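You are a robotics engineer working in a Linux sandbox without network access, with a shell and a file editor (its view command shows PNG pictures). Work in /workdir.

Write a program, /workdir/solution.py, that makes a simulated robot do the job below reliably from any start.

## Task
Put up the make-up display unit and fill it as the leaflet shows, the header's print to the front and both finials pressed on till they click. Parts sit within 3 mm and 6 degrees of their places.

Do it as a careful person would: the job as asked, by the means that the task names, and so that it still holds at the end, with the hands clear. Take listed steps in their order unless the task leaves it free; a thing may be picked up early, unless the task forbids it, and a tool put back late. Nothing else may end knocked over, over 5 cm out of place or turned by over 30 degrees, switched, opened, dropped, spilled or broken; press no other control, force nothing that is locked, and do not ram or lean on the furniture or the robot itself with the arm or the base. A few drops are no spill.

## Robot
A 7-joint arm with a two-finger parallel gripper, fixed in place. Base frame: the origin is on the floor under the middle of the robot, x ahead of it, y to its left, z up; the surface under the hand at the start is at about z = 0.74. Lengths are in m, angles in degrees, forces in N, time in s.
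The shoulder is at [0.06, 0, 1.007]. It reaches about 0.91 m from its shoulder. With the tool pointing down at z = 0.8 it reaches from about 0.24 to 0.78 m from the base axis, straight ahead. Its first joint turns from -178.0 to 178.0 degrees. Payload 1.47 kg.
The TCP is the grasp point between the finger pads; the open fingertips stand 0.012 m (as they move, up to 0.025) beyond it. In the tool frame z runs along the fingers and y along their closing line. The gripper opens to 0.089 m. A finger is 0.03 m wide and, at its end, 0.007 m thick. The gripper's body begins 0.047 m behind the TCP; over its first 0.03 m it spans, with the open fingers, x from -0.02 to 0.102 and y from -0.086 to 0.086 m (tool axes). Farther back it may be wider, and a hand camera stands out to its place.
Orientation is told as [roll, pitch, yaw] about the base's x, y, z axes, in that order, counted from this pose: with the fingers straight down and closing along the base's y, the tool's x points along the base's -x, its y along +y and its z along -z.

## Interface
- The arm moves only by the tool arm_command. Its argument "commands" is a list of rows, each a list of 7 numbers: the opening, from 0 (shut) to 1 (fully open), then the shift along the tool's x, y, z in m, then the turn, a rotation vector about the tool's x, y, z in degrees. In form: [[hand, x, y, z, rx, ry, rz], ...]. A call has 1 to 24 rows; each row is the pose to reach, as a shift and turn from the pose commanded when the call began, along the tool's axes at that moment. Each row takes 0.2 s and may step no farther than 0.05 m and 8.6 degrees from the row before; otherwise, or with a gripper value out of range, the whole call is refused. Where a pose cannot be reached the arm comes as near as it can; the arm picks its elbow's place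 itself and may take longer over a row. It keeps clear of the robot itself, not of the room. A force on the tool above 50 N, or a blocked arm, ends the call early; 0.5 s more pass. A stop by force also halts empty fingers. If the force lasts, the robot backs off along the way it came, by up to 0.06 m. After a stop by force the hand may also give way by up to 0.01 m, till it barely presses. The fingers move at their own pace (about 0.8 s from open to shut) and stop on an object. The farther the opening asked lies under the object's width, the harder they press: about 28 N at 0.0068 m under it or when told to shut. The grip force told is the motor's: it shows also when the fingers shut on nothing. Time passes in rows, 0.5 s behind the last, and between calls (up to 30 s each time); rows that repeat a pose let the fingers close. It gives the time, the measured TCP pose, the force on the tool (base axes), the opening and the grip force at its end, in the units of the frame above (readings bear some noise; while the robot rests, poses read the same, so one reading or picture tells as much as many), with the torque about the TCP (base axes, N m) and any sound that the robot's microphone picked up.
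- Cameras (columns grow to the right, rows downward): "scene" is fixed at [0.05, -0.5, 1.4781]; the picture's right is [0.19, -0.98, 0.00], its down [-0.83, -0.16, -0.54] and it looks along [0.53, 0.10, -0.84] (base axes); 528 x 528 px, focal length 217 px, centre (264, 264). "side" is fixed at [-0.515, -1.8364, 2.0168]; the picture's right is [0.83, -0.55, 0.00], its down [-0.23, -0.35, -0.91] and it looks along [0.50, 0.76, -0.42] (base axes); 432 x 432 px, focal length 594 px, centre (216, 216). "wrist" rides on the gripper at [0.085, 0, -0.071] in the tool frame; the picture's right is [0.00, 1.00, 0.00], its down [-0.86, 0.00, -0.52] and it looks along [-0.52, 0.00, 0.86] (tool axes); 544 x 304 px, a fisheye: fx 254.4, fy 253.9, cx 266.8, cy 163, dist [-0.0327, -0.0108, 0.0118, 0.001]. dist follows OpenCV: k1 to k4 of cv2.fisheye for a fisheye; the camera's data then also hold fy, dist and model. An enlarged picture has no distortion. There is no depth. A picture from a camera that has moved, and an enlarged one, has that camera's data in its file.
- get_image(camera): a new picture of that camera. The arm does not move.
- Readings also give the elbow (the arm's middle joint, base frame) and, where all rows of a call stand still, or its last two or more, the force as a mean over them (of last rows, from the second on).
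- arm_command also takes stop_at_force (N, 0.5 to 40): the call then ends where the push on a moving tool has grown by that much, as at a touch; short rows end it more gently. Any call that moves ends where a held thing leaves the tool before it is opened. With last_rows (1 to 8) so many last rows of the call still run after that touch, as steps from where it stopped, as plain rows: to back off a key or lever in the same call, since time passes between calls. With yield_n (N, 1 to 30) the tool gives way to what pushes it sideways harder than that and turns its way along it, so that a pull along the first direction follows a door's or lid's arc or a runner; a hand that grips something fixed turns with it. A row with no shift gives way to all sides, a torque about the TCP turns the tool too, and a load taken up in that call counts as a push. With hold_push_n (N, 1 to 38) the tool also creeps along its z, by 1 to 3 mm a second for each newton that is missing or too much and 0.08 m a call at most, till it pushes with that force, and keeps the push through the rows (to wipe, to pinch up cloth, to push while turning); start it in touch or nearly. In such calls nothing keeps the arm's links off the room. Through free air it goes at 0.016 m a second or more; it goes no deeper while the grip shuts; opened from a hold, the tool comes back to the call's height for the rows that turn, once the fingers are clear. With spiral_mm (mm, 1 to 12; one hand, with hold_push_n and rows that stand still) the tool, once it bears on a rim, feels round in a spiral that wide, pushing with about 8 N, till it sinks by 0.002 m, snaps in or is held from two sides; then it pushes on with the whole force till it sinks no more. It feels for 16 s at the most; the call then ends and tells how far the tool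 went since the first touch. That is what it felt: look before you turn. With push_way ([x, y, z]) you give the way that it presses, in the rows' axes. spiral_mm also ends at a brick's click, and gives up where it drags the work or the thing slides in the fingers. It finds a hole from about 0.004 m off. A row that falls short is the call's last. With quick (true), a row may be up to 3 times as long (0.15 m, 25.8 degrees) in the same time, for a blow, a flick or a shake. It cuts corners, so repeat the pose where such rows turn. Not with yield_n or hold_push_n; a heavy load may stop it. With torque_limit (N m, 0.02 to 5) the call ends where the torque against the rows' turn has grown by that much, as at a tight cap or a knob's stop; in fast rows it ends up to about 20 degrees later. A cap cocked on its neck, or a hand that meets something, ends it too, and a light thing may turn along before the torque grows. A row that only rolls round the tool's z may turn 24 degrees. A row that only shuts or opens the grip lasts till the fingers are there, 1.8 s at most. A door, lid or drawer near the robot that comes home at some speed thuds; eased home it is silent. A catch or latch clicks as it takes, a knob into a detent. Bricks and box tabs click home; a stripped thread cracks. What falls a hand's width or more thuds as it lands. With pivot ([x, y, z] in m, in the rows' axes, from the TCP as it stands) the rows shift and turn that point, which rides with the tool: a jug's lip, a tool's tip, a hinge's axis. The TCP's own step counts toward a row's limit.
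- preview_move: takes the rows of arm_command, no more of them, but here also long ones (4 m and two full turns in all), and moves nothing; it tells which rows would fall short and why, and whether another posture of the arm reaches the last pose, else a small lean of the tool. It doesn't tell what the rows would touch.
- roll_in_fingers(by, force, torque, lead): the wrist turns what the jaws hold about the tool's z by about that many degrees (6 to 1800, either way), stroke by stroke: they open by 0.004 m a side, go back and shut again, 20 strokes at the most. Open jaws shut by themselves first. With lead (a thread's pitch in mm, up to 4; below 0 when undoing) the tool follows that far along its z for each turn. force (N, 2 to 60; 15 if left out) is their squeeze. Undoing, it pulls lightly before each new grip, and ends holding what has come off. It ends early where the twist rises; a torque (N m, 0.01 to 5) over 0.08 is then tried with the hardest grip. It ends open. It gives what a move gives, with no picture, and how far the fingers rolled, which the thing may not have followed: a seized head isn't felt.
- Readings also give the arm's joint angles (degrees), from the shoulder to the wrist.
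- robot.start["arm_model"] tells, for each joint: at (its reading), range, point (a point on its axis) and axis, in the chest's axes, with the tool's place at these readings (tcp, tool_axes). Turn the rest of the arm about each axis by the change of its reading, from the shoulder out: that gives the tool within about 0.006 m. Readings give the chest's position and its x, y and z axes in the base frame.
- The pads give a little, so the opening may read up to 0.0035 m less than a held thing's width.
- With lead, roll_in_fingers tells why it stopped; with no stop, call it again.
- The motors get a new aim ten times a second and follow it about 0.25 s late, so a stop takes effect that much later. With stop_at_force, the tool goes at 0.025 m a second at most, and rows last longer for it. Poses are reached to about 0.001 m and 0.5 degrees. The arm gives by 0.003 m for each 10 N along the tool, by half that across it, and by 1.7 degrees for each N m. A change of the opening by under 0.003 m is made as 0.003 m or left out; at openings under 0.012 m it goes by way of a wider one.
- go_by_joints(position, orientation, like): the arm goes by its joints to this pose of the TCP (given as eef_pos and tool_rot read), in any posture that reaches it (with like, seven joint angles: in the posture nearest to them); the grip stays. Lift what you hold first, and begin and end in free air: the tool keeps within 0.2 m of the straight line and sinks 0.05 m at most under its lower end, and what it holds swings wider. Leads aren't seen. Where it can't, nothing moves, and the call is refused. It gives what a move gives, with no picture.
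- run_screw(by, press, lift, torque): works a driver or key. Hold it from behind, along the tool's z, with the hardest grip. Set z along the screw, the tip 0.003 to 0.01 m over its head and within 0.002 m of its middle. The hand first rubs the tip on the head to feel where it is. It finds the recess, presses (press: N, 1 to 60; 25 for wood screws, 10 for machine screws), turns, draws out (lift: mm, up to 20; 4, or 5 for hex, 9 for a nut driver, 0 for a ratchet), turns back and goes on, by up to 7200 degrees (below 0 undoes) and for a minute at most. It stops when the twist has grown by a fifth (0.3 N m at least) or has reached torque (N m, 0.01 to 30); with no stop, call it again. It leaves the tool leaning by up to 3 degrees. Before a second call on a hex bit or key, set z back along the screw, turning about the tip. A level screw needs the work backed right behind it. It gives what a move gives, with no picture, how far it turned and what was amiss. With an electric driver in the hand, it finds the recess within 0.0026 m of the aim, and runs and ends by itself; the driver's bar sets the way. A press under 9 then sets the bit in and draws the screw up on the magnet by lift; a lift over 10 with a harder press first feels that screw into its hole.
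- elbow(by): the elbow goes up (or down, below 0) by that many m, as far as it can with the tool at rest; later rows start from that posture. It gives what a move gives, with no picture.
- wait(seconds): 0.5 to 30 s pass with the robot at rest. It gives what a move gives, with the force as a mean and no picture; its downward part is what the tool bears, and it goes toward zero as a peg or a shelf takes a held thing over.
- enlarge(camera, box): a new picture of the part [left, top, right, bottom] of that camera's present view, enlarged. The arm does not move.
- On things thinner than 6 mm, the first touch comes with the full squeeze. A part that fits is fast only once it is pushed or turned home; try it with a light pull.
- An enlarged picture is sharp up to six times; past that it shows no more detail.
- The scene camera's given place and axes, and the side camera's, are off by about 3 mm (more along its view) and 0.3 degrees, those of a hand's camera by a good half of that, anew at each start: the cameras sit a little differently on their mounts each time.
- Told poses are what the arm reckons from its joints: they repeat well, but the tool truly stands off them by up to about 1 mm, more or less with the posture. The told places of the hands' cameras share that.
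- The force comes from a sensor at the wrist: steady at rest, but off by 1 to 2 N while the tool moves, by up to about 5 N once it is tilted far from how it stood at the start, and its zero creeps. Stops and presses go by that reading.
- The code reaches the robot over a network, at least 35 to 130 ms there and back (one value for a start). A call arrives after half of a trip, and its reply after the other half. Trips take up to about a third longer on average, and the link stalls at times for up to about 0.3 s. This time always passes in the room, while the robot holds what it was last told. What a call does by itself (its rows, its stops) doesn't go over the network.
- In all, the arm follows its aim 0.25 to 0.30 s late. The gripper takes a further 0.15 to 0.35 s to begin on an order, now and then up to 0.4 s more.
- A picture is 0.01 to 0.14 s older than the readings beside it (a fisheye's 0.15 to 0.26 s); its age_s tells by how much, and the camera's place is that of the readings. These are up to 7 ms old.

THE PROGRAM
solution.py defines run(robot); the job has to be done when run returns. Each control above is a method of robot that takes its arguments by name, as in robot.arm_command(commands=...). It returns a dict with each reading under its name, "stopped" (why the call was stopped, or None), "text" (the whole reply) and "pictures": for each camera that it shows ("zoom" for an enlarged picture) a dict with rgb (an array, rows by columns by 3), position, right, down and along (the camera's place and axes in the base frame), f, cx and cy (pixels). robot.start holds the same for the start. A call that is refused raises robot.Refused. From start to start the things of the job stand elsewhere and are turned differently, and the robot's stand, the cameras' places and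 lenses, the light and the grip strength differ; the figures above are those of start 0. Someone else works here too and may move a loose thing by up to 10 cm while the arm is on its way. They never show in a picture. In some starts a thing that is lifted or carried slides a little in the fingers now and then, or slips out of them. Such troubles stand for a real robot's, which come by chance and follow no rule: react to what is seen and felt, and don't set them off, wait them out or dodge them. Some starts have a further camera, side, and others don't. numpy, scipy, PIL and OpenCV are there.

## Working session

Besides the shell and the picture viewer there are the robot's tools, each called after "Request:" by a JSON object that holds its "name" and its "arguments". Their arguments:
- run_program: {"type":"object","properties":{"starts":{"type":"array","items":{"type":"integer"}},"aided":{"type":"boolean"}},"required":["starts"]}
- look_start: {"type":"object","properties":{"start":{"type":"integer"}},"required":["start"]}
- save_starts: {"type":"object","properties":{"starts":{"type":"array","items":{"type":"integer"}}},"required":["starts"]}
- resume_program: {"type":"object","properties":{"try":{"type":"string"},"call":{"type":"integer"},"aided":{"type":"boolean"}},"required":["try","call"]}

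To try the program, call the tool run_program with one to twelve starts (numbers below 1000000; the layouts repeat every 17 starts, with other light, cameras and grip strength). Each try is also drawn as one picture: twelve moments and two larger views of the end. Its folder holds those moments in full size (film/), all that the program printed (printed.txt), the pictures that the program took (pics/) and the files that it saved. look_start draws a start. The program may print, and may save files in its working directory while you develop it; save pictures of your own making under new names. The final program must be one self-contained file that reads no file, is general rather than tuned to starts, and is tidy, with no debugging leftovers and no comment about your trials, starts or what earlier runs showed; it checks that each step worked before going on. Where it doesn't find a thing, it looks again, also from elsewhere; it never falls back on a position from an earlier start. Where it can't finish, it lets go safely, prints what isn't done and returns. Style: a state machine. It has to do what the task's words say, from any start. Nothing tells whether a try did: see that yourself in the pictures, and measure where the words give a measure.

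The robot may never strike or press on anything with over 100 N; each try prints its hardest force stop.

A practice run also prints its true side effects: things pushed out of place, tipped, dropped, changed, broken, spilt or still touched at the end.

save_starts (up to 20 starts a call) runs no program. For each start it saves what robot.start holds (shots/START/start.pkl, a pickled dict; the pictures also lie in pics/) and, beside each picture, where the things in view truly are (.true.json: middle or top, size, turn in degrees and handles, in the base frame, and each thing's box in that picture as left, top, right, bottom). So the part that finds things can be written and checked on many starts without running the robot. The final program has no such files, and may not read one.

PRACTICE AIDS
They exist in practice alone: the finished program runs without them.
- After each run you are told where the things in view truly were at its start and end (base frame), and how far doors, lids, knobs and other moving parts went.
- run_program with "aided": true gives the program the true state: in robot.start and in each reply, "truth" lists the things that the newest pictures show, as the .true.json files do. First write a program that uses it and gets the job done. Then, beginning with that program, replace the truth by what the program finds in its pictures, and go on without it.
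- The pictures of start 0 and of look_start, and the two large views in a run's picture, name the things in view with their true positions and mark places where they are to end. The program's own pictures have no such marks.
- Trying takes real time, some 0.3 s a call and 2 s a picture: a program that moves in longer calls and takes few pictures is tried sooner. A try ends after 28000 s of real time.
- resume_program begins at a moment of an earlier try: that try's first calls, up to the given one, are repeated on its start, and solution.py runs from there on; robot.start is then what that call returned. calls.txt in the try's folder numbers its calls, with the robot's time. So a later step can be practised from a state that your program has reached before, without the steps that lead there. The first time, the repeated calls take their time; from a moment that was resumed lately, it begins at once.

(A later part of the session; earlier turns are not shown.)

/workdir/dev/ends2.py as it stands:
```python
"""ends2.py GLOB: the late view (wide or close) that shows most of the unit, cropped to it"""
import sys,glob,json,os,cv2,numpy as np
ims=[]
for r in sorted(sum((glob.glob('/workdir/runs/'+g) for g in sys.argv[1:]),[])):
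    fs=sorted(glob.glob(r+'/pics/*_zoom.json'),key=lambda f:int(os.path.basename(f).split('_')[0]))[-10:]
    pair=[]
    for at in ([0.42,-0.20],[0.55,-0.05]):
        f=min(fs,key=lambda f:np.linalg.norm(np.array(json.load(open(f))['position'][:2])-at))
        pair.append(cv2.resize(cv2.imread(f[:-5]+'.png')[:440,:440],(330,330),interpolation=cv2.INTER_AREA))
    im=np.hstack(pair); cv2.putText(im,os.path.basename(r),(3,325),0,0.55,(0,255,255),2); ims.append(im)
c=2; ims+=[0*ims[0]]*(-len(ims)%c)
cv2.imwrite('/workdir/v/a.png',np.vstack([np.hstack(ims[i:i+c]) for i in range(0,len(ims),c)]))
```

View /workdir/v/a.png

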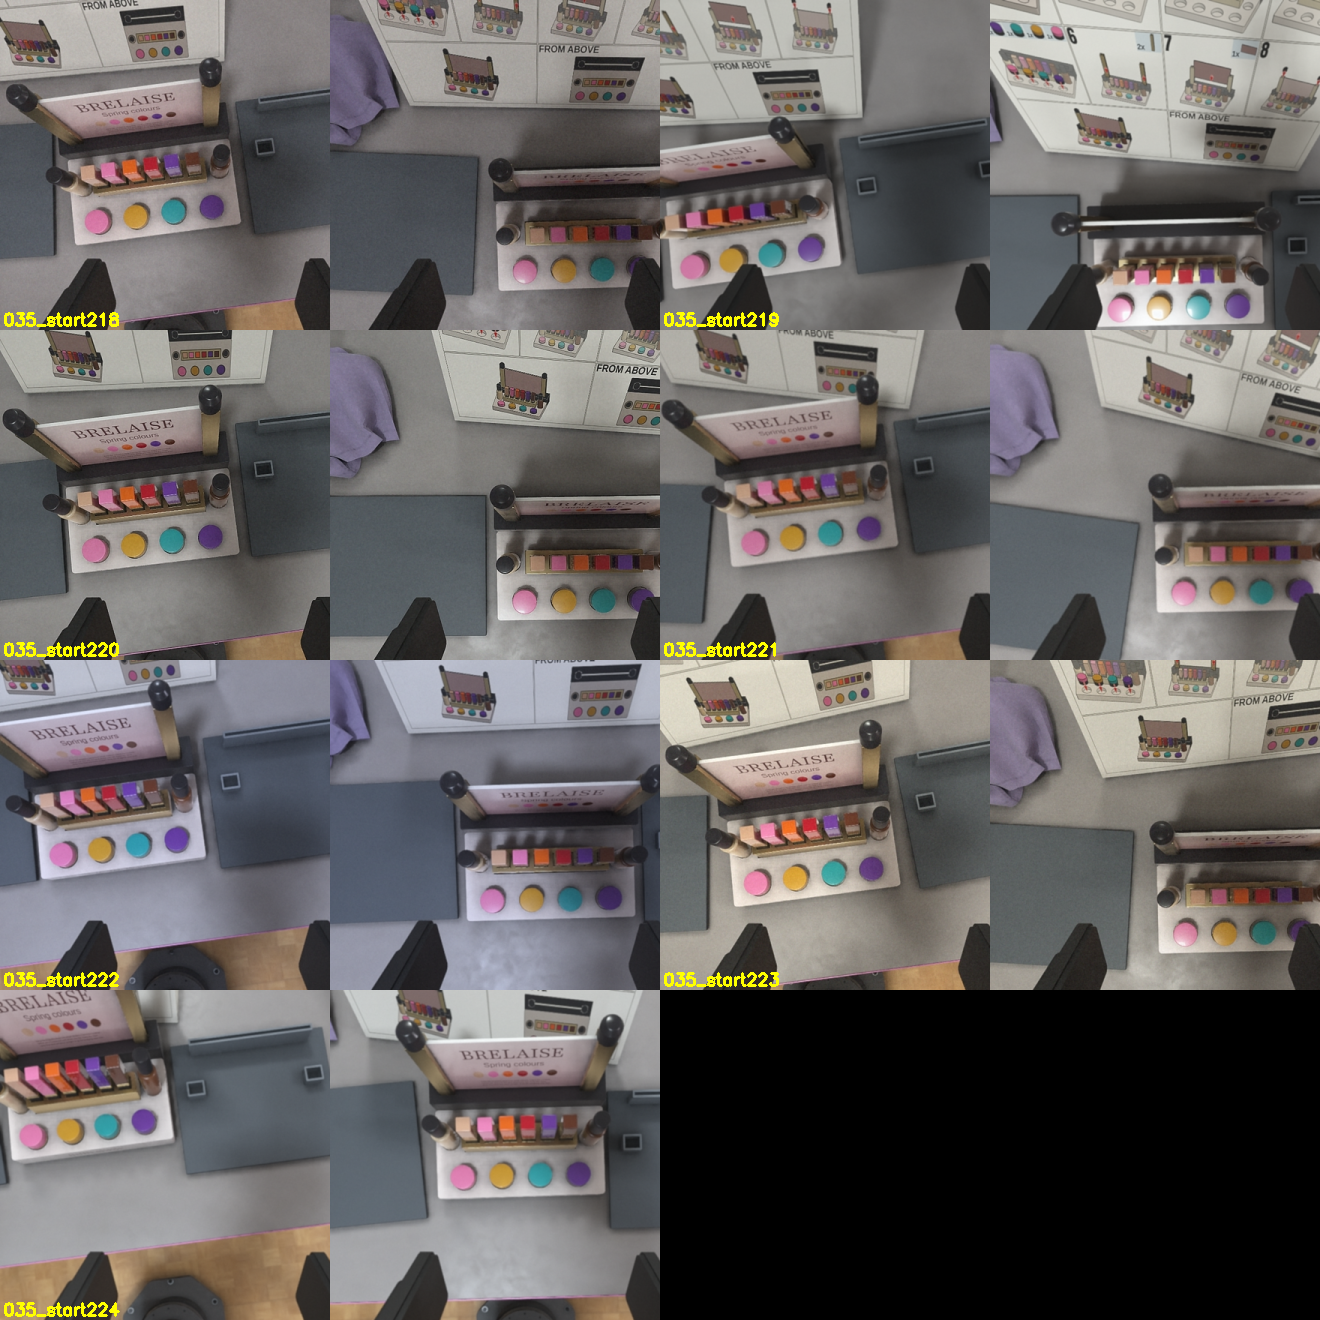

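Request:
{"name": "run_program", "arguments": {"starts": [225,226,227,5001,6123,7345,8567]}}

```text
start 225: the program ran to its end; ended at 805 s after 580 calls; force stops 0; side effects: none; picture: runs/036_start225/film.png
truly, at the start (base frame, m): tester unit base middle [0.435, -0.079, 0.763], turned 5.0 degrees; lipstick rail middle [0.371, 0.23, 0.764], turned 135.0 degrees; beige tester lipstick middle [0.512, 0.258, 0.785], turned -129.0 degrees; pink tester lipstick middle [0.557, 0.101, 0.785], turned -33.0 degrees; orange tester lipstick middle [0.512, 0.213, 0.785], turned -37.0 degrees; red tester lipstick middle [0.507, 0.098, 0.785], turned 32.0 degrees; purple tester lipstick middle [0.633, 0.278, 0.751], turned -118.0 degrees; brown tester lipstick middle [0.566, 0.426, 0.749], turned -1.0 degrees; pink shadow pot middle [0.356, -0.435, 0.758], turned 124.0 degrees; gold shadow pot middle [0.432, -0.241, 0.76], turned -44.0 degrees; teal shadow pot middle [0.438, -0.466, 0.76], turned -177.0 degrees; purple shadow pot middle [0.368, -0.342, 0.76], turned 9.0 degrees; light foundation bottle middle [0.421, -0.348, 0.792], turned 91.0 degrees; dark foundation bottle middle [0.546, -0.272, 0.792], turned -3.0 degrees; grooved post middle [0.507, -0.26, 0.818], turned -90.0 degrees; grooved post middle [0.507, -0.46, 0.818], turned -90.0 degrees
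truly, at the end (base frame, m): tester unit base middle [0.434, -0.078, 0.763], turned 4.0 degrees; lipstick rail middle [0.435, -0.083, 0.769], turned -176.0 degrees; beige tester lipstick middle [0.366, -0.088, 0.798], turned -176.0 degrees; pink tester lipstick middle [0.394, -0.086, 0.798], turned 4.0 degrees; orange tester lipstick middle [0.422, -0.084, 0.798], turned -85.0 degrees; red tester lipstick middle [0.449, -0.082, 0.798], turned 5.0 degrees; purple tester lipstick middle [0.478, -0.08, 0.798], turned 95.0 degrees; brown tester lipstick middle [0.505, -0.077, 0.798], turned -176.0 degrees; pink shadow pot middle [0.35, -0.15, 0.766], turned 70.0 degrees; gold shadow pot middle [0.41, -0.145, 0.766], turned -120.0 degrees; teal shadow pot middle [0.47, -0.14, 0.766], turned 151.0 degrees; purple shadow pot middle [0.529, -0.135, 0.766], turned 7.0 degrees; light foundation bottle middle [0.325, -0.091, 0.797], turned 121.0 degrees; dark foundation bottle middle [0.544, -0.073, 0.797], turned -1.0 degrees; grooved post middle [0.325, -0.019, 0.823], turned 4.0 degrees; grooved post middle [0.534, -0.003, 0.823], turned 4.0 degrees
approach: the left finial isn't where it was
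The display unit is up and filled.

start 226: the program ran to its end; ended at 756 s after 552 calls; force stops 0; side effects: none; picture: runs/036_start226/film.png
truly, at the start (base frame, m): tester unit base middle [0.54, -0.069, 0.763], turned -93.0 degrees; lipstick rail middle [0.468, 0.338, 0.764], turned 95.0 degrees; beige tester lipstick middle [0.607, 0.099, 0.785], turned -11.0 degrees; pink tester lipstick middle [0.532, 0.103, 0.785], turned -175.0 degrees; orange tester lipstick middle [0.348, 0.173, 0.749], turned 9.0 degrees; red tester lipstick middle [0.672, 0.347, 0.768], turned -81.0 degrees; purple tester lipstick middle [0.663, 0.257, 0.777], turned 128.0 degrees; brown tester lipstick middle [0.577, 0.134, 0.785], turned -2.0 degrees; pink shadow pot middle [0.39, -0.345, 0.752], turned -155.0 degrees; gold shadow pot middle [0.512, -0.256, 0.76], turned 162.0 degrees; teal shadow pot middle [0.525, -0.394, 0.76], turned 176.0 degrees; purple shadow pot middle [0.509, -0.321, 0.76], turned 180.0 degrees; light foundation bottle middle [0.453, -0.316, 0.792], turned 149.0 degrees; dark foundation bottle middle [0.59, -0.334, 0.792], turned -11.0 degrees; grooved post middle [0.557, -0.26, 0.818], turned -90.0 degrees; grooved post middle [0.557, -0.46, 0.818], turned -90.0 degrees
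truly, at the end (base frame, m): tester unit base middle [0.54, -0.069, 0.763], turned -93.0 degrees; lipstick rail middle [0.536, -0.069, 0.769], turned -93.0 degrees; beige tester lipstick middle [0.54, 0.001, 0.798], turned -3.0 degrees; pink tester lipstick middle [0.538, -0.028, 0.798], turned 177.0 degrees; orange tester lipstick middle [0.537, -0.056, 0.798], turned -3.0 degrees; red tester lipstick middle [0.536, -0.083, 0.798], turned -93.0 degrees; purple tester lipstick middle [0.535, -0.112, 0.798], turned 87.0 degrees; brown tester lipstick middle [0.533, -0.14, 0.798], turned 87.0 degrees; pink shadow pot middle [0.48, 0.024, 0.766], turned -114.0 degrees; gold shadow pot middle [0.477, -0.036, 0.766], turned -67.0 degrees; teal shadow pot middle [0.474, -0.096, 0.766], turned -87.0 degrees; purple shadow pot middle [0.471, -0.156, 0.766], turned -85.0 degrees; light foundation bottle middle [0.541, 0.041, 0.797], turned -96.0 degrees; dark foundation bottle middle [0.53, -0.178, 0.797], turned -66.0 degrees; grooved post middle [0.613, 0.032, 0.823], turned -93.0 degrees; grooved post middle [0.603, -0.177, 0.823], turned -92.0 degrees
The display unit is up and filled.

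start 227: the program ran to its end; ended at 705 s after 496 calls; force stops 0; side effects: none; picture: runs/036_start227/film.png
truly, at the start (base frame, m): tester unit base middle [0.602, -0.102, 0.763], turned -2.0 degrees; lipstick rail middle [0.492, 0.154, 0.764], turned -8.0 degrees; beige tester lipstick middle [0.57, 0.313, 0.785], turned 162.0 degrees; pink tester lipstick middle [0.693, 0.13, 0.785], turned -121.0 degrees; orange tester lipstick middle [0.71, 0.248, 0.777], turned 149.0 degrees; red tester lipstick middle [0.61, 0.276, 0.785], turned 90.0 degrees; purple tester lipstick middle [0.705, 0.035, 0.749], turned 97.0 degrees; brown tester lipstick middle [0.562, 0.262, 0.785], turned 54.0 degrees; pink shadow pot middle [0.533, -0.457, 0.76], turned -84.0 degrees; gold shadow pot middle [0.5, -0.306, 0.76], turned 95.0 degrees; teal shadow pot middle [0.478, -0.503, 0.758], turned -176.0 degrees; purple shadow pot middle [0.47, -0.436, 0.758], turned 88.0 degrees; light foundation bottle middle [0.64, -0.377, 0.792], turned -117.0 degrees; dark foundation bottle middle [0.574, -0.515, 0.792], turned 77.0 degrees; grooved post middle [0.608, -0.314, 0.818], turned -84.0 degrees; grooved post middle [0.629, -0.513, 0.818], turned -84.0 degrees
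truly, at the end (base frame, m): tester unit base middle [0.601, -0.102, 0.763], turned -2.0 degrees; lipstick rail middle [0.601, -0.105, 0.769], turned -2.0 degrees; beige tester lipstick middle [0.531, -0.103, 0.798], turned 89.0 degrees; pink tester lipstick middle [0.559, -0.104, 0.798], turned -92.0 degrees; orange tester lipstick middle [0.586, -0.104, 0.798], turned -2.0 degrees; red tester lipstick middle [0.614, -0.106, 0.798], turned -2.0 degrees; purple tester lipstick middle [0.642, -0.107, 0.798], turned 88.0 degrees; brown tester lipstick middle [0.671, -0.107, 0.798], turned -2.0 degrees; pink shadow pot middle [0.51, -0.163, 0.766], turned -100.0 degrees; gold shadow pot middle [0.57, -0.165, 0.766], turned 72.0 degrees; teal shadow pot middle [0.63, -0.166, 0.766], turned 117.0 degrees; purple shadow pot middle [0.69, -0.169, 0.766], turned 20.0 degrees; light foundation bottle middle [0.491, -0.102, 0.797], turned -95.0 degrees; dark foundation bottle middle [0.712, -0.11, 0.797], turned 119.0 degrees; grooved post middle [0.499, -0.031, 0.823], turned -2.0 degrees; grooved post middle [0.709, -0.037, 0.823], turned 179.0 degrees
The display unit is up and filled.

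start 5001: the program ran to its end; ended at 1090 s after 710 calls; force stops 0; side effects: none; picture: runs/036_start5001/film.png
truly, at the start (base frame, m): tester unit base middle [0.669, -0.029, 0.763], turned -90.0 degrees; lipstick rail middle [0.527, 0.272, 0.764], turned -145.0 degrees; beige tester lipstick middle [0.609, 0.402, 0.785], turned 71.0 degrees; pink tester lipstick middle [0.657, 0.328, 0.785], turned -141.0 degrees; orange tester lipstick middle [0.659, 0.17, 0.785], turned 6.0 degrees; red tester lipstick middle [0.458, 0.417, 0.749], turned -99.0 degrees; purple tester lipstick middle [0.686, 0.28, 0.785], turned 82.0 degrees; brown tester lipstick middle [0.696, 0.396, 0.785], turned 62.0 degrees; pink shadow pot middle [0.643, -0.295, 0.76], turned 9.0 degrees; gold shadow pot middle [0.519, -0.202, 0.76], turned 120.0 degrees; teal shadow pot middle [0.508, -0.392, 0.758], turned -90.0 degrees; purple shadow pot middle [0.567, -0.276, 0.76], turned -90.0 degrees; light foundation bottle middle [0.619, -0.353, 0.792], turned -35.0 degrees; dark foundation bottle middle [0.589, -0.223, 0.792], turned 116.0 degrees; grooved post middle [0.657, -0.21, 0.818], turned -90.0 degrees; grooved post middle [0.657, -0.41, 0.818], turned -90.0 degrees
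truly, at the end (base frame, m): tester unit base middle [0.669, -0.029, 0.763], turned -90.0 degrees; lipstick rail middle [0.665, -0.029, 0.769], turned 90.0 degrees; beige tester lipstick middle [0.665, 0.041, 0.798], turned 0.0 degrees; pink tester lipstick middle [0.666, 0.012, 0.798], turned -90.0 degrees; orange tester lipstick middle [0.666, -0.016, 0.798], turned -180.0 degrees; red tester lipstick middle [0.665, -0.044, 0.798], turned -90.0 degrees; purple tester lipstick middle [0.666, -0.071, 0.798], turned 90.0 degrees; brown tester lipstick middle [0.666, -0.1, 0.798], turned 90.0 degrees; pink shadow pot middle [0.605, 0.061, 0.766], turned 121.0 degrees; gold shadow pot middle [0.605, 0.0, 0.766], turned 146.0 degrees; teal shadow pot middle [0.606, -0.06, 0.766], turned -91.0 degrees; purple shadow pot middle [0.607, -0.12, 0.766], turned -61.0 degrees; light foundation bottle middle [0.664, 0.081, 0.797], turned 70.0 degrees; dark foundation bottle middle [0.666, -0.14, 0.797], turned -141.0 degrees; grooved post middle [0.737, 0.076, 0.823], turned -90.0 degrees; grooved post middle [0.738, -0.133, 0.823], turned -90.0 degrees
insert: the header doesn't go into its seat
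approach: the header isn't where it was
insert: the header doesn't go into its seat
put_back: the arm didn't get where it should (it fell short)
The display unit is up and filled.

start 6123: the program ran to its end; ended at 718 s after 493 calls; force stops 0; side effects: none; picture: runs/036_start6123/film.png
truly, at the start (base frame, m): tester unit base middle [0.669, -0.029, 0.763], turned -90.0 degrees; lipstick rail middle [0.527, 0.272, 0.764], turned -145.0 degrees; beige tester lipstick middle [0.609, 0.402, 0.785], turned 71.0 degrees; pink tester lipstick middle [0.657, 0.328, 0.785], turned -141.0 degrees; orange tester lipstick middle [0.659, 0.171, 0.785], turned 6.0 degrees; red tester lipstick middle [0.458, 0.417, 0.749], turned -99.0 degrees; purple tester lipstick middle [0.686, 0.28, 0.785], turned 82.0 degrees; brown tester lipstick middle [0.696, 0.396, 0.785], turned 62.0 degrees; pink shadow pot middle [0.643, -0.295, 0.76], turned 9.0 degrees; gold shadow pot middle [0.519, -0.202, 0.76], turned 120.0 degrees; teal shadow pot middle [0.508, -0.392, 0.758], turned -90.0 degrees; purple shadow pot middle [0.567, -0.276, 0.76], turned -90.0 degrees; light foundation bottle middle [0.619, -0.353, 0.792], turned -35.0 degrees; dark foundation bottle middle [0.589, -0.223, 0.792], turned 116.0 degrees; grooved post middle [0.657, -0.21, 0.818], turned -90.0 degrees; grooved post middle [0.657, -0.41, 0.818], turned -90.0 degrees
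truly, at the end (base frame, m): tester unit base middle [0.669, -0.029, 0.763], turned -90.0 degrees; lipstick rail middle [0.665, -0.03, 0.769], turned 90.0 degrees; beige tester lipstick middle [0.665, 0.041, 0.798], turned 1.0 degrees; pink tester lipstick middle [0.665, 0.013, 0.798], turned -89.0 degrees; orange tester lipstick middle [0.665, -0.016, 0.798], turned -90.0 degrees; red tester lipstick middle [0.665, -0.044, 0.798], turned -89.0 degrees; purple tester lipstick middle [0.666, -0.071, 0.798], turned 90.0 degrees; brown tester lipstick middle [0.667, -0.1, 0.798], turned 90.0 degrees; pink shadow pot middle [0.605, 0.06, 0.766], turned 124.0 degrees; gold shadow pot middle [0.605, 0.001, 0.766], turned 141.0 degrees; teal shadow pot middle [0.606, -0.06, 0.766], turned -91.0 degrees; purple shadow pot middle [0.607, -0.119, 0.766], turned -64.0 degrees; light foundation bottle middle [0.664, 0.08, 0.797], turned 68.0 degrees; dark foundation bottle middle [0.666, -0.14, 0.797], turned -140.0 degrees; grooved post middle [0.737, 0.077, 0.823], turned -89.0 degrees; grooved post middle [0.738, -0.134, 0.823], turned -90.0 degrees
The display unit is up and filled.

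start 7345: the program ran to its end; ended at 742 s after 514 calls; force stops 0; side effects: none; picture: runs/036_start7345/film.png
truly, at the start (base frame, m): tester unit base middle [0.582, -0.07, 0.763], turned -90.0 degrees; lipstick rail middle [0.484, 0.293, 0.764], turned -15.0 degrees; beige tester lipstick middle [0.646, 0.115, 0.785], turned 52.0 degrees; pink tester lipstick middle [0.705, 0.271, 0.785], turned 42.0 degrees; orange tester lipstick middle [0.655, 0.163, 0.785], turned -27.0 degrees; red tester lipstick middle [0.692, 0.221, 0.785], turned 93.0 degrees; purple tester lipstick middle [0.662, 0.351, 0.785], turned 13.0 degrees; brown tester lipstick middle [0.493, 0.183, 0.785], turned -49.0 degrees; pink shadow pot middle [0.523, -0.355, 0.76], turned -166.0 degrees; gold shadow pot middle [0.552, -0.26, 0.76], turned 36.0 degrees; teal shadow pot middle [0.458, -0.468, 0.758], turned 176.0 degrees; purple shadow pot middle [0.64, -0.321, 0.76], turned -88.0 degrees; light foundation bottle middle [0.419, -0.272, 0.754], turned -90.0 degrees; dark foundation bottle middle [0.438, -0.377, 0.784], turned 92.0 degrees; grooved post middle [0.607, -0.26, 0.818], turned -90.0 degrees; grooved post middle [0.607, -0.46, 0.818], turned -90.0 degrees
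truly, at the end (base frame, m): tester unit base middle [0.582, -0.07, 0.763], turned -90.0 degrees; lipstick rail middle [0.579, -0.071, 0.769], turned -90.0 degrees; beige tester lipstick middle [0.579, 0.0, 0.798], turned 1.0 degrees; pink tester lipstick middle [0.579, -0.029, 0.798], turned 180.0 degrees; orange tester lipstick middle [0.579, -0.057, 0.798], turned -179.0 degrees; red tester lipstick middle [0.579, -0.085, 0.798], turned 91.0 degrees; purple tester lipstick middle [0.579, -0.113, 0.798], turned -90.0 degrees; brown tester lipstick middle [0.579, -0.141, 0.798], turned 180.0 degrees; pink shadow pot middle [0.518, 0.019, 0.766], turned -138.0 degrees; gold shadow pot middle [0.518, -0.04, 0.766], turned 39.0 degrees; teal shadow pot middle [0.519, -0.101, 0.766], turned 175.0 degrees; purple shadow pot middle [0.518, -0.159, 0.766], turned 61.0 degrees; light foundation bottle middle [0.579, 0.04, 0.797], turned -140.0 degrees; dark foundation bottle middle [0.578, -0.181, 0.797], turned 57.0 degrees; grooved post middle [0.65, 0.034, 0.823], turned -90.0 degrees; grooved post middle [0.65, -0.175, 0.823], turned -90.0 degrees
The display unit is up and filled.

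start 8567: the program ran to its end; ended at 1019 s after 736 calls; force stops 0; side effects: none; picture: runs/036_start8567/film.png
truly, at the start (base frame, m): tester unit base middle [0.537, -0.12, 0.763], turned -91.0 degrees; lipstick rail middle [0.457, 0.201, 0.764], turned -92.0 degrees; beige tester lipstick middle [0.362, 0.104, 0.749], turned 110.0 degrees; pink tester lipstick middle [0.643, 0.044, 0.785], turned -148.0 degrees; orange tester lipstick middle [0.564, 0.364, 0.749], turned 13.0 degrees; red tester lipstick middle [0.363, 0.188, 0.749], turned 88.0 degrees; purple tester lipstick middle [0.505, 0.219, 0.785], turned 99.0 degrees; brown tester lipstick middle [0.626, 0.207, 0.785], turned 151.0 degrees; pink shadow pot middle [0.54, -0.458, 0.76], turned 61.0 degrees; gold shadow pot middle [0.482, -0.306, 0.76], turned -92.0 degrees; teal shadow pot middle [0.467, -0.477, 0.76], turned -177.0 degrees; purple shadow pot middle [0.419, -0.367, 0.757], turned 163.0 degrees; light foundation bottle middle [0.512, -0.378, 0.792], turned -23.0 degrees; dark foundation bottle middle [0.583, -0.402, 0.792], turned 158.0 degrees; grooved post middle [0.572, -0.31, 0.818], turned -92.0 degrees; grooved post middle [0.566, -0.51, 0.818], turned -92.0 degrees
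truly, at the end (base frame, m): tester unit base middle [0.537, -0.12, 0.763], turned -91.0 degrees; lipstick rail middle [0.534, -0.12, 0.769], turned 89.0 degrees; beige tester lipstick middle [0.535, -0.051, 0.798], turned 90.0 degrees; pink tester lipstick middle [0.535, -0.078, 0.798], turned 179.0 degrees; orange tester lipstick middle [0.535, -0.107, 0.798], turned -1.0 degrees; red tester lipstick middle [0.533, -0.135, 0.798], turned -91.0 degrees; purple tester lipstick middle [0.533, -0.163, 0.798], turned 89.0 degrees; brown tester lipstick middle [0.532, -0.191, 0.798], turned -1.0 degrees; pink shadow pot middle [0.475, -0.029, 0.766], turned 147.0 degrees; gold shadow pot middle [0.474, -0.088, 0.766], turned -14.0 degrees; teal shadow pot middle [0.473, -0.149, 0.766], turned 81.0 degrees; purple shadow pot middle [0.472, -0.208, 0.766], turned 35.0 degrees; light foundation bottle middle [0.535, -0.009, 0.797], turned -80.0 degrees; dark foundation bottle middle [0.531, -0.229, 0.797], turned 115.0 degrees; grooved post middle [0.607, -0.016, 0.823], turned -91.0 degrees; grooved post middle [0.604, -0.225, 0.823], turned -91.0 degrees
carry: the arm didn't get where it should (stopped in row 5: the held thing left the tool; the commanded pose is now the measured one)
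grasp: the fingers didn't close on the beige lipstick
carry: the arm didn't get where it should (stopped in row 2: the held thing left the tool; the commanded pose is now the measured one)
The display unit is up and filled.
```

```bash
cd /workdir && python3 dev/ends2.py '036_*'
```

```text
(no output)
```

View /workdir/v/a.png

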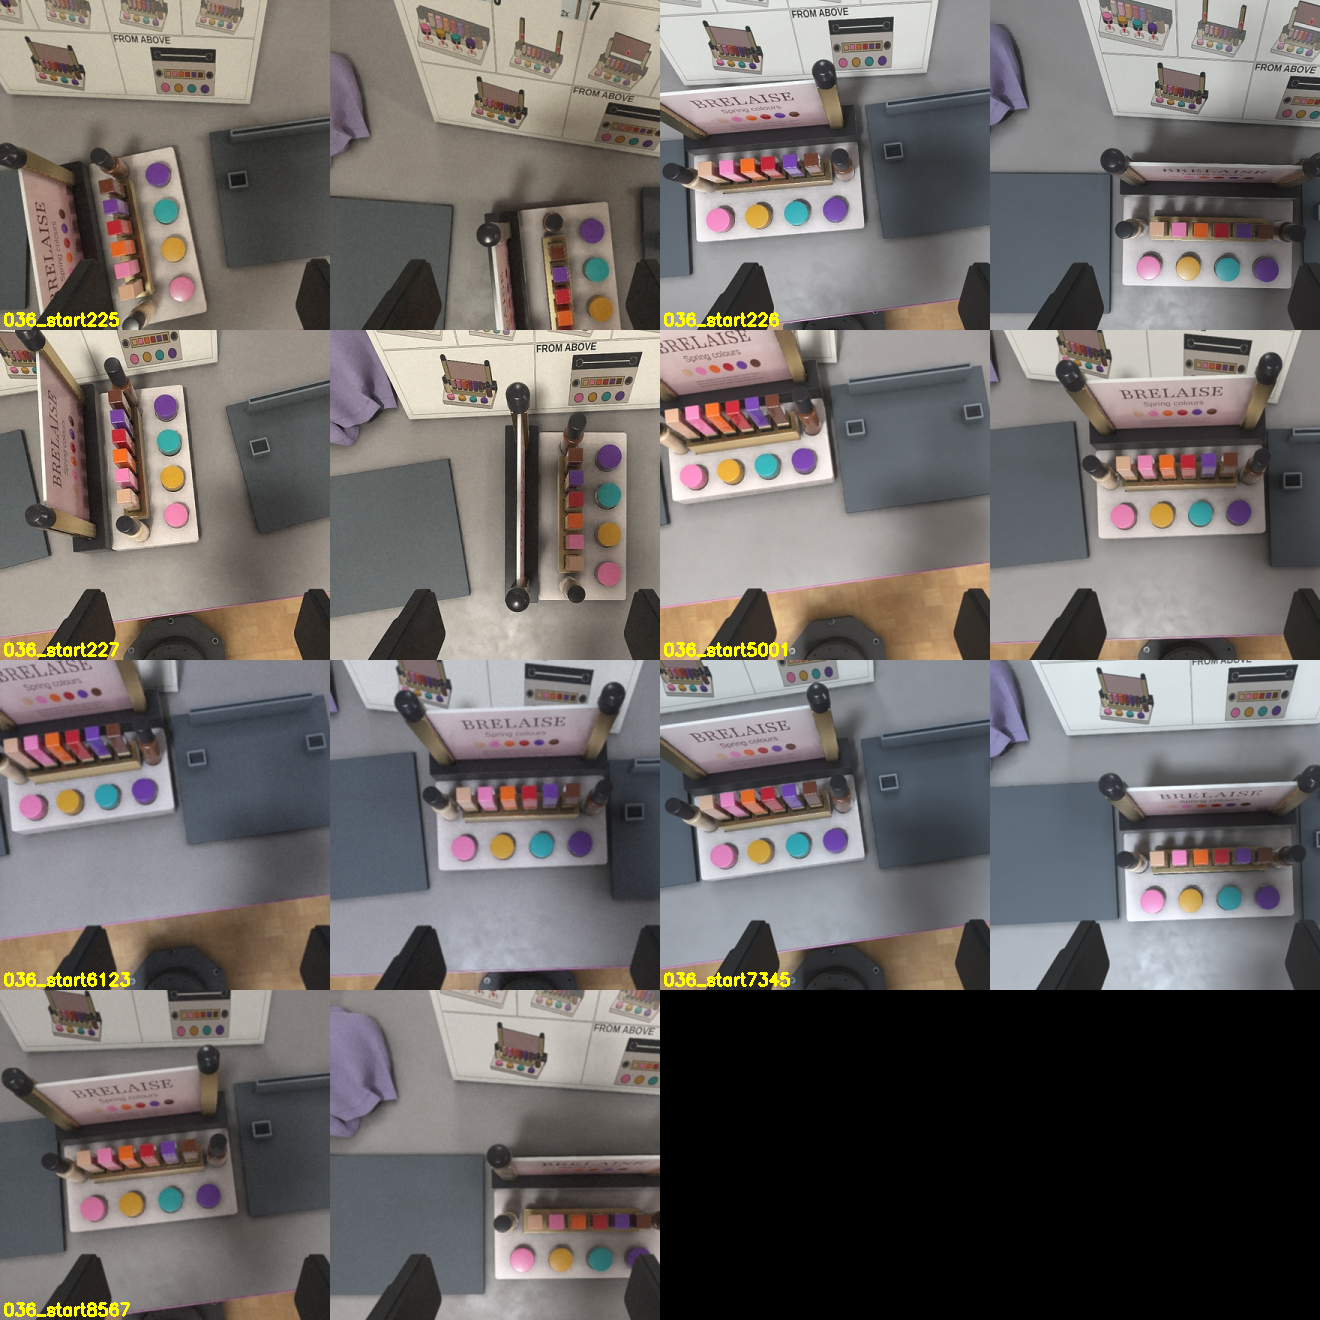

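View /workdir/runs/036_start5001/film.png

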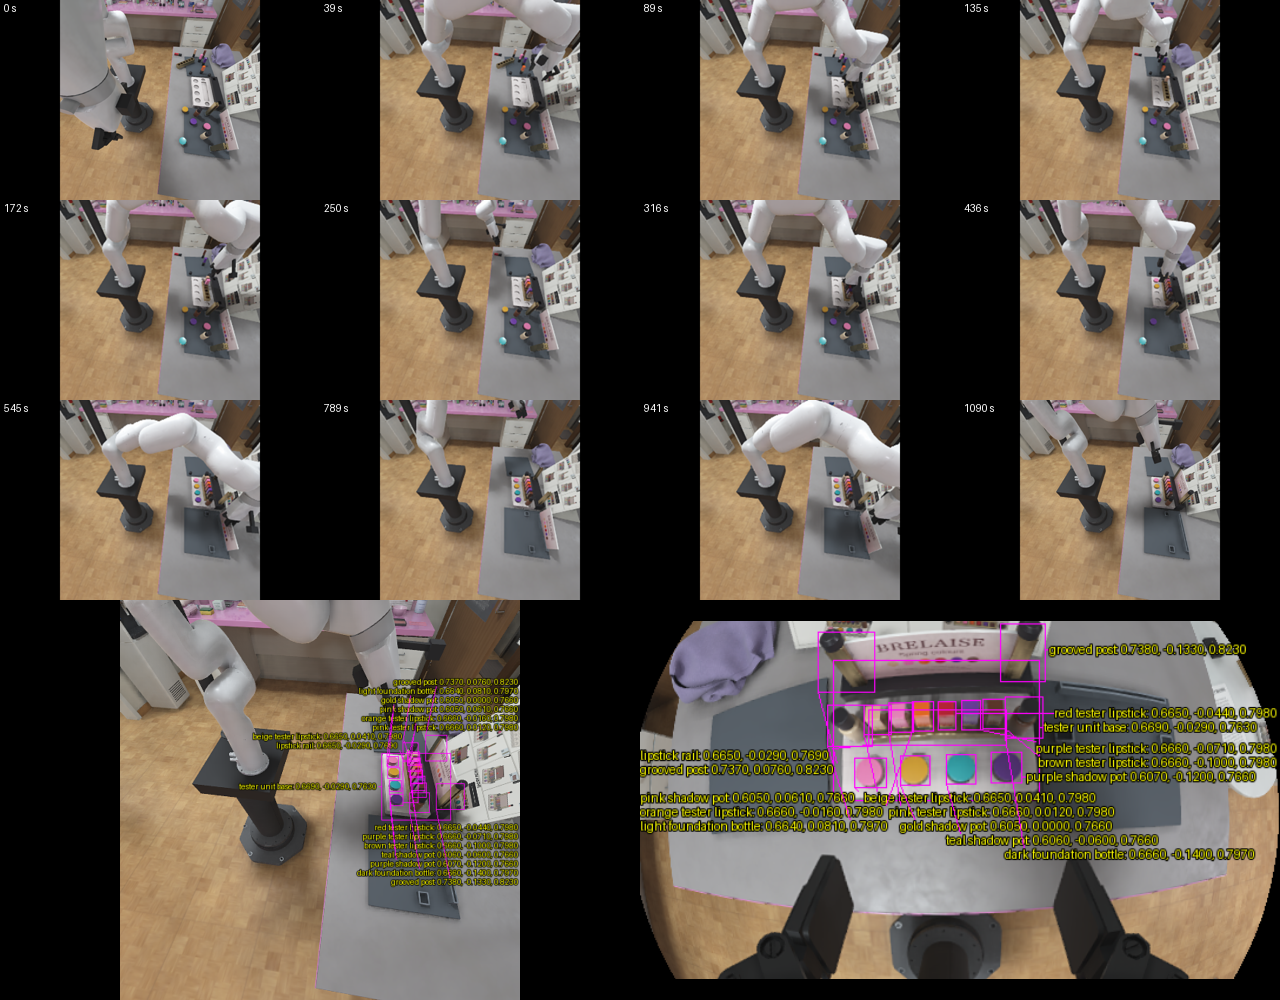

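```bash
cd /workdir && wc -l runs/036_start5001/calls.txt && sed -n 1,3p runs/036_start5001/calls.txt | cut -c1-260 && ls src && wc -l src/* && cat tr.sh lg.sh && grep -n "header" solution.py | cut -c1-170
```

```text
710 runs/036_start5001/calls.txt
1 2.2 s arm_command
2 6.5 s go_by_joints
3 6.5 s get_image
10_geometry.py
20_shapes.py
25_parts.py
30_view.py
40_find.py
45_scene.py
50_reach.py
55_plan.py
60_arm.py
70_job.py
   101 src/10_geometry.py
   165 src/20_shapes.py
   141 src/25_parts.py
   261 src/30_view.py
   397 src/40_find.py
   311 src/45_scene.py
   205 src/50_reach.py
   264 src/55_plan.py
   153 src/60_arm.py
   523 src/70_job.py
  2521 total
#!/bin/sh
# usage: tr.sh run pattern before after [nth]: log lines around a match
f=/workdir/runs/$1/log.txt; n=$(grep -n -e "$2" $f | sed -n "${5:-1}p" | cut -d: -f1)
sed -n "$((n-$3)),$((n+$4))p" $f | grep -v -e get_image -e enlarge | sed "s/'last': \[[^]]*\]//; s/arm_command //; s/joints allow a turn about the tool's z of: \[[^]]*\]//; s/stop=None//; s/mean force: \[[^]]*\]//; s/; the commanded pose.*//; s/'push_way': \[[^]]*\],//; s/ *| *$//" | cut -c1-${W:-200}
#!/bin/sh
# usage: lg.sh run from to  (call numbers)
awk -v a=$2 -v b=$3 '/^#/{n=substr($1,2)+0} n>=a&&n<=b' /workdir/runs/$1/log.txt | grep -v -e get_image -e enlarge | sed "s/'last': //; s/arm_command //; s/joints allow a turn about the tool's z of: \[[^]]*\]//; s/stop=None//; s/mean force/mF/" | cut -c1-${4:-260}
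353:def header_shape():
355:    s = Shape("header", 4, 1)
370:    """One of the two mats carries the holders of the posts and the header."""
387:                              post_shape(), header_shape(), finial_shape(), mat_shape(False),
406:         + seats(7, "header", [None], "posts", [(0, 0)], POST_TOP, 102)
1072:PART_KINDS = ["header", "rail", "post", "pot", "bottle", "lipstick", "finial"]  # in the order of the search
1124:def print_contrast(header, views):
1125:    """How much the brightness varies over the face of the header that should bear the print."""
1127:    points, spreads = apply(header.pose, grid), []
1131:        if shown.mean() > 0.5 and unit(header.middle - view.eye) @ header.pose[:3, 1] > 0.2:
1278:        painted = thing.kind == "header" or paint_seen(result.thing, colours, others)[0] > 0.15
1286:        if thing.kind == "header":
1309:        """For each mat and way round: where it would hold a post or the header."""
1310:        places = {"post": POST_HOLDERS, "header": [HEADER_STAND]}.get(kind, [])
1597:    "header": [Purchase(b, 4, (0, 99), (22, 32), (0, -20, 20, -40, 40), (15.5,), 30) for b in (90, 270)],
2014:HOPS = (0, 1, -1, 0.5, -0.5, 2, -2, 0, 1.5, -1.5)  # where a corner of the header tries for its groove (mm)
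2093:        if any(seat.kind == "header" for seat in empty):  # the finials would shut its grooves
2174:                return State.THREAD if seat.kind == "header" else State.INSERT
2182:        """Leads the header's corners into the grooves one after the other.
2204:            raise Trouble("the header doesn't find the grooves")
2320:        return next(filter(None, (plan_dragging(self.scene, thing) for thing in stuck if thing.kind != "header")), None)
2329:        things = {thing: seat for thing, seat in pairs if thing.kind != "header"}
2344:                for other in loose if other is not thing and other.kind != "header"}
2457:            if (thing.kind in ("leaflet", "header") or self.alarms[thing.name] >= MOST_ALARMS
2488:        if loose and thing.kind != "header" and not convincing(result, CLEAR_FIT):
2509:        The header hides the posts.
2515:        for carrier in self.scene.carriers(seat) if seat.kind != "header" else ():
```

```bash
cd /workdir && awk 'NR>=415 && NR<=520' runs/036_start5001/calls.txt | cut -c1-170
```

```text
415 685.3 s enlarge
416 686.3 s arm_command
417 687.1 s arm_command
418 688.4 s arm_command
419 689.6 s arm_command
420 690.7 s arm_command
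421 691.5 s elbow
422 694.8 s arm_command
423 694.8 s get_image
424 694.9 s enlarge
425 696.8 s go_by_joints
426 696.9 s get_image
427 697.0 s enlarge
428 698.7 s go_by_joints
429 698.7 s get_image
430 698.8 s enlarge
431 700.5 s go_by_joints
432 700.5 s get_image
433 700.6 s enlarge
434 702.2 s go_by_joints
435 702.2 s get_image
436 702.3 s enlarge
437 703.8 s go_by_joints
438 703.9 s get_image
439 704.0 s enlarge
440 706.3 s go_by_joints
441 706.4 s get_image
442 706.5 s enlarge
443 708.9 s go_by_joints
444 709.0 s get_image
445 709.0 s enlarge
446 710.4 s go_by_joints
447 710.5 s get_image
448 710.6 s enlarge
449 711.8 s go_by_joints
450 711.9 s get_image
451 712.0 s enlarge
452 735.5 s arm_command
453 735.6 s get_image
454 735.7 s enlarge
455 739.2 s arm_command
456 739.2 s get_image
457 739.3 s enlarge
458 741.3 s go_by_joints
459 741.3 s get_image
460 741.4 s enlarge
461 743.7 s go_by_joints
462 743.8 s get_image
463 743.9 s enlarge
464 746.1 s go_by_joints
465 746.2 s get_image
466 746.3 s enlarge
467 748.6 s go_by_joints
468 748.6 s get_image
469 748.7 s enlarge
470 750.2 s go_by_joints
471 750.3 s get_image
472 750.4 s enlarge
473 752.2 s go_by_joints
474 752.2 s get_image
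475 752.3 s enlarge
476 754.7 s go_by_joints
477 754.8 s get_image
478 754.9 s enlarge
479 756.3 s go_by_joints
480 756.4 s get_image
481 756.4 s enlarge
482 757.8 s go_by_joints
483 757.9 s get_image
484 758.0 s enlarge
485 776.2 s go_by_joints
486 776.3 s get_image
487 776.4 s enlarge
488 777.8 s go_by_joints
489 777.9 s get_image
490 777.9 s enlarge
491 779.5 s go_by_joints
492 779.6 s get_image
493 779.7 s enlarge
494 781.9 s go_by_joints
495 781.9 s get_image
496 782.0 s enlarge
497 783.6 s go_by_joints
498 783.6 s get_image
499 783.7 s enlarge
500 785.2 s go_by_joints
501 785.2 s get_image
502 785.3 s enlarge
503 787.1 s go_by_joints
504 787.1 s get_image
505 787.2 s enlarge
506 789.4 s go_by_joints
507 789.5 s get_image
508 789.5 s enlarge
509 791.7 s go_by_joints
510 791.8 s get_image
511 791.8 s enlarge
512 825.5 s arm_command
513 825.6 s get_image
514 825.7 s enlarge
515 827.8 s arm_command
516 827.9 s enlarge
517 828.7 s arm_command
518 831.2 s arm_command
519 832.6 s arm_command
520 834.0 s arm_command
```

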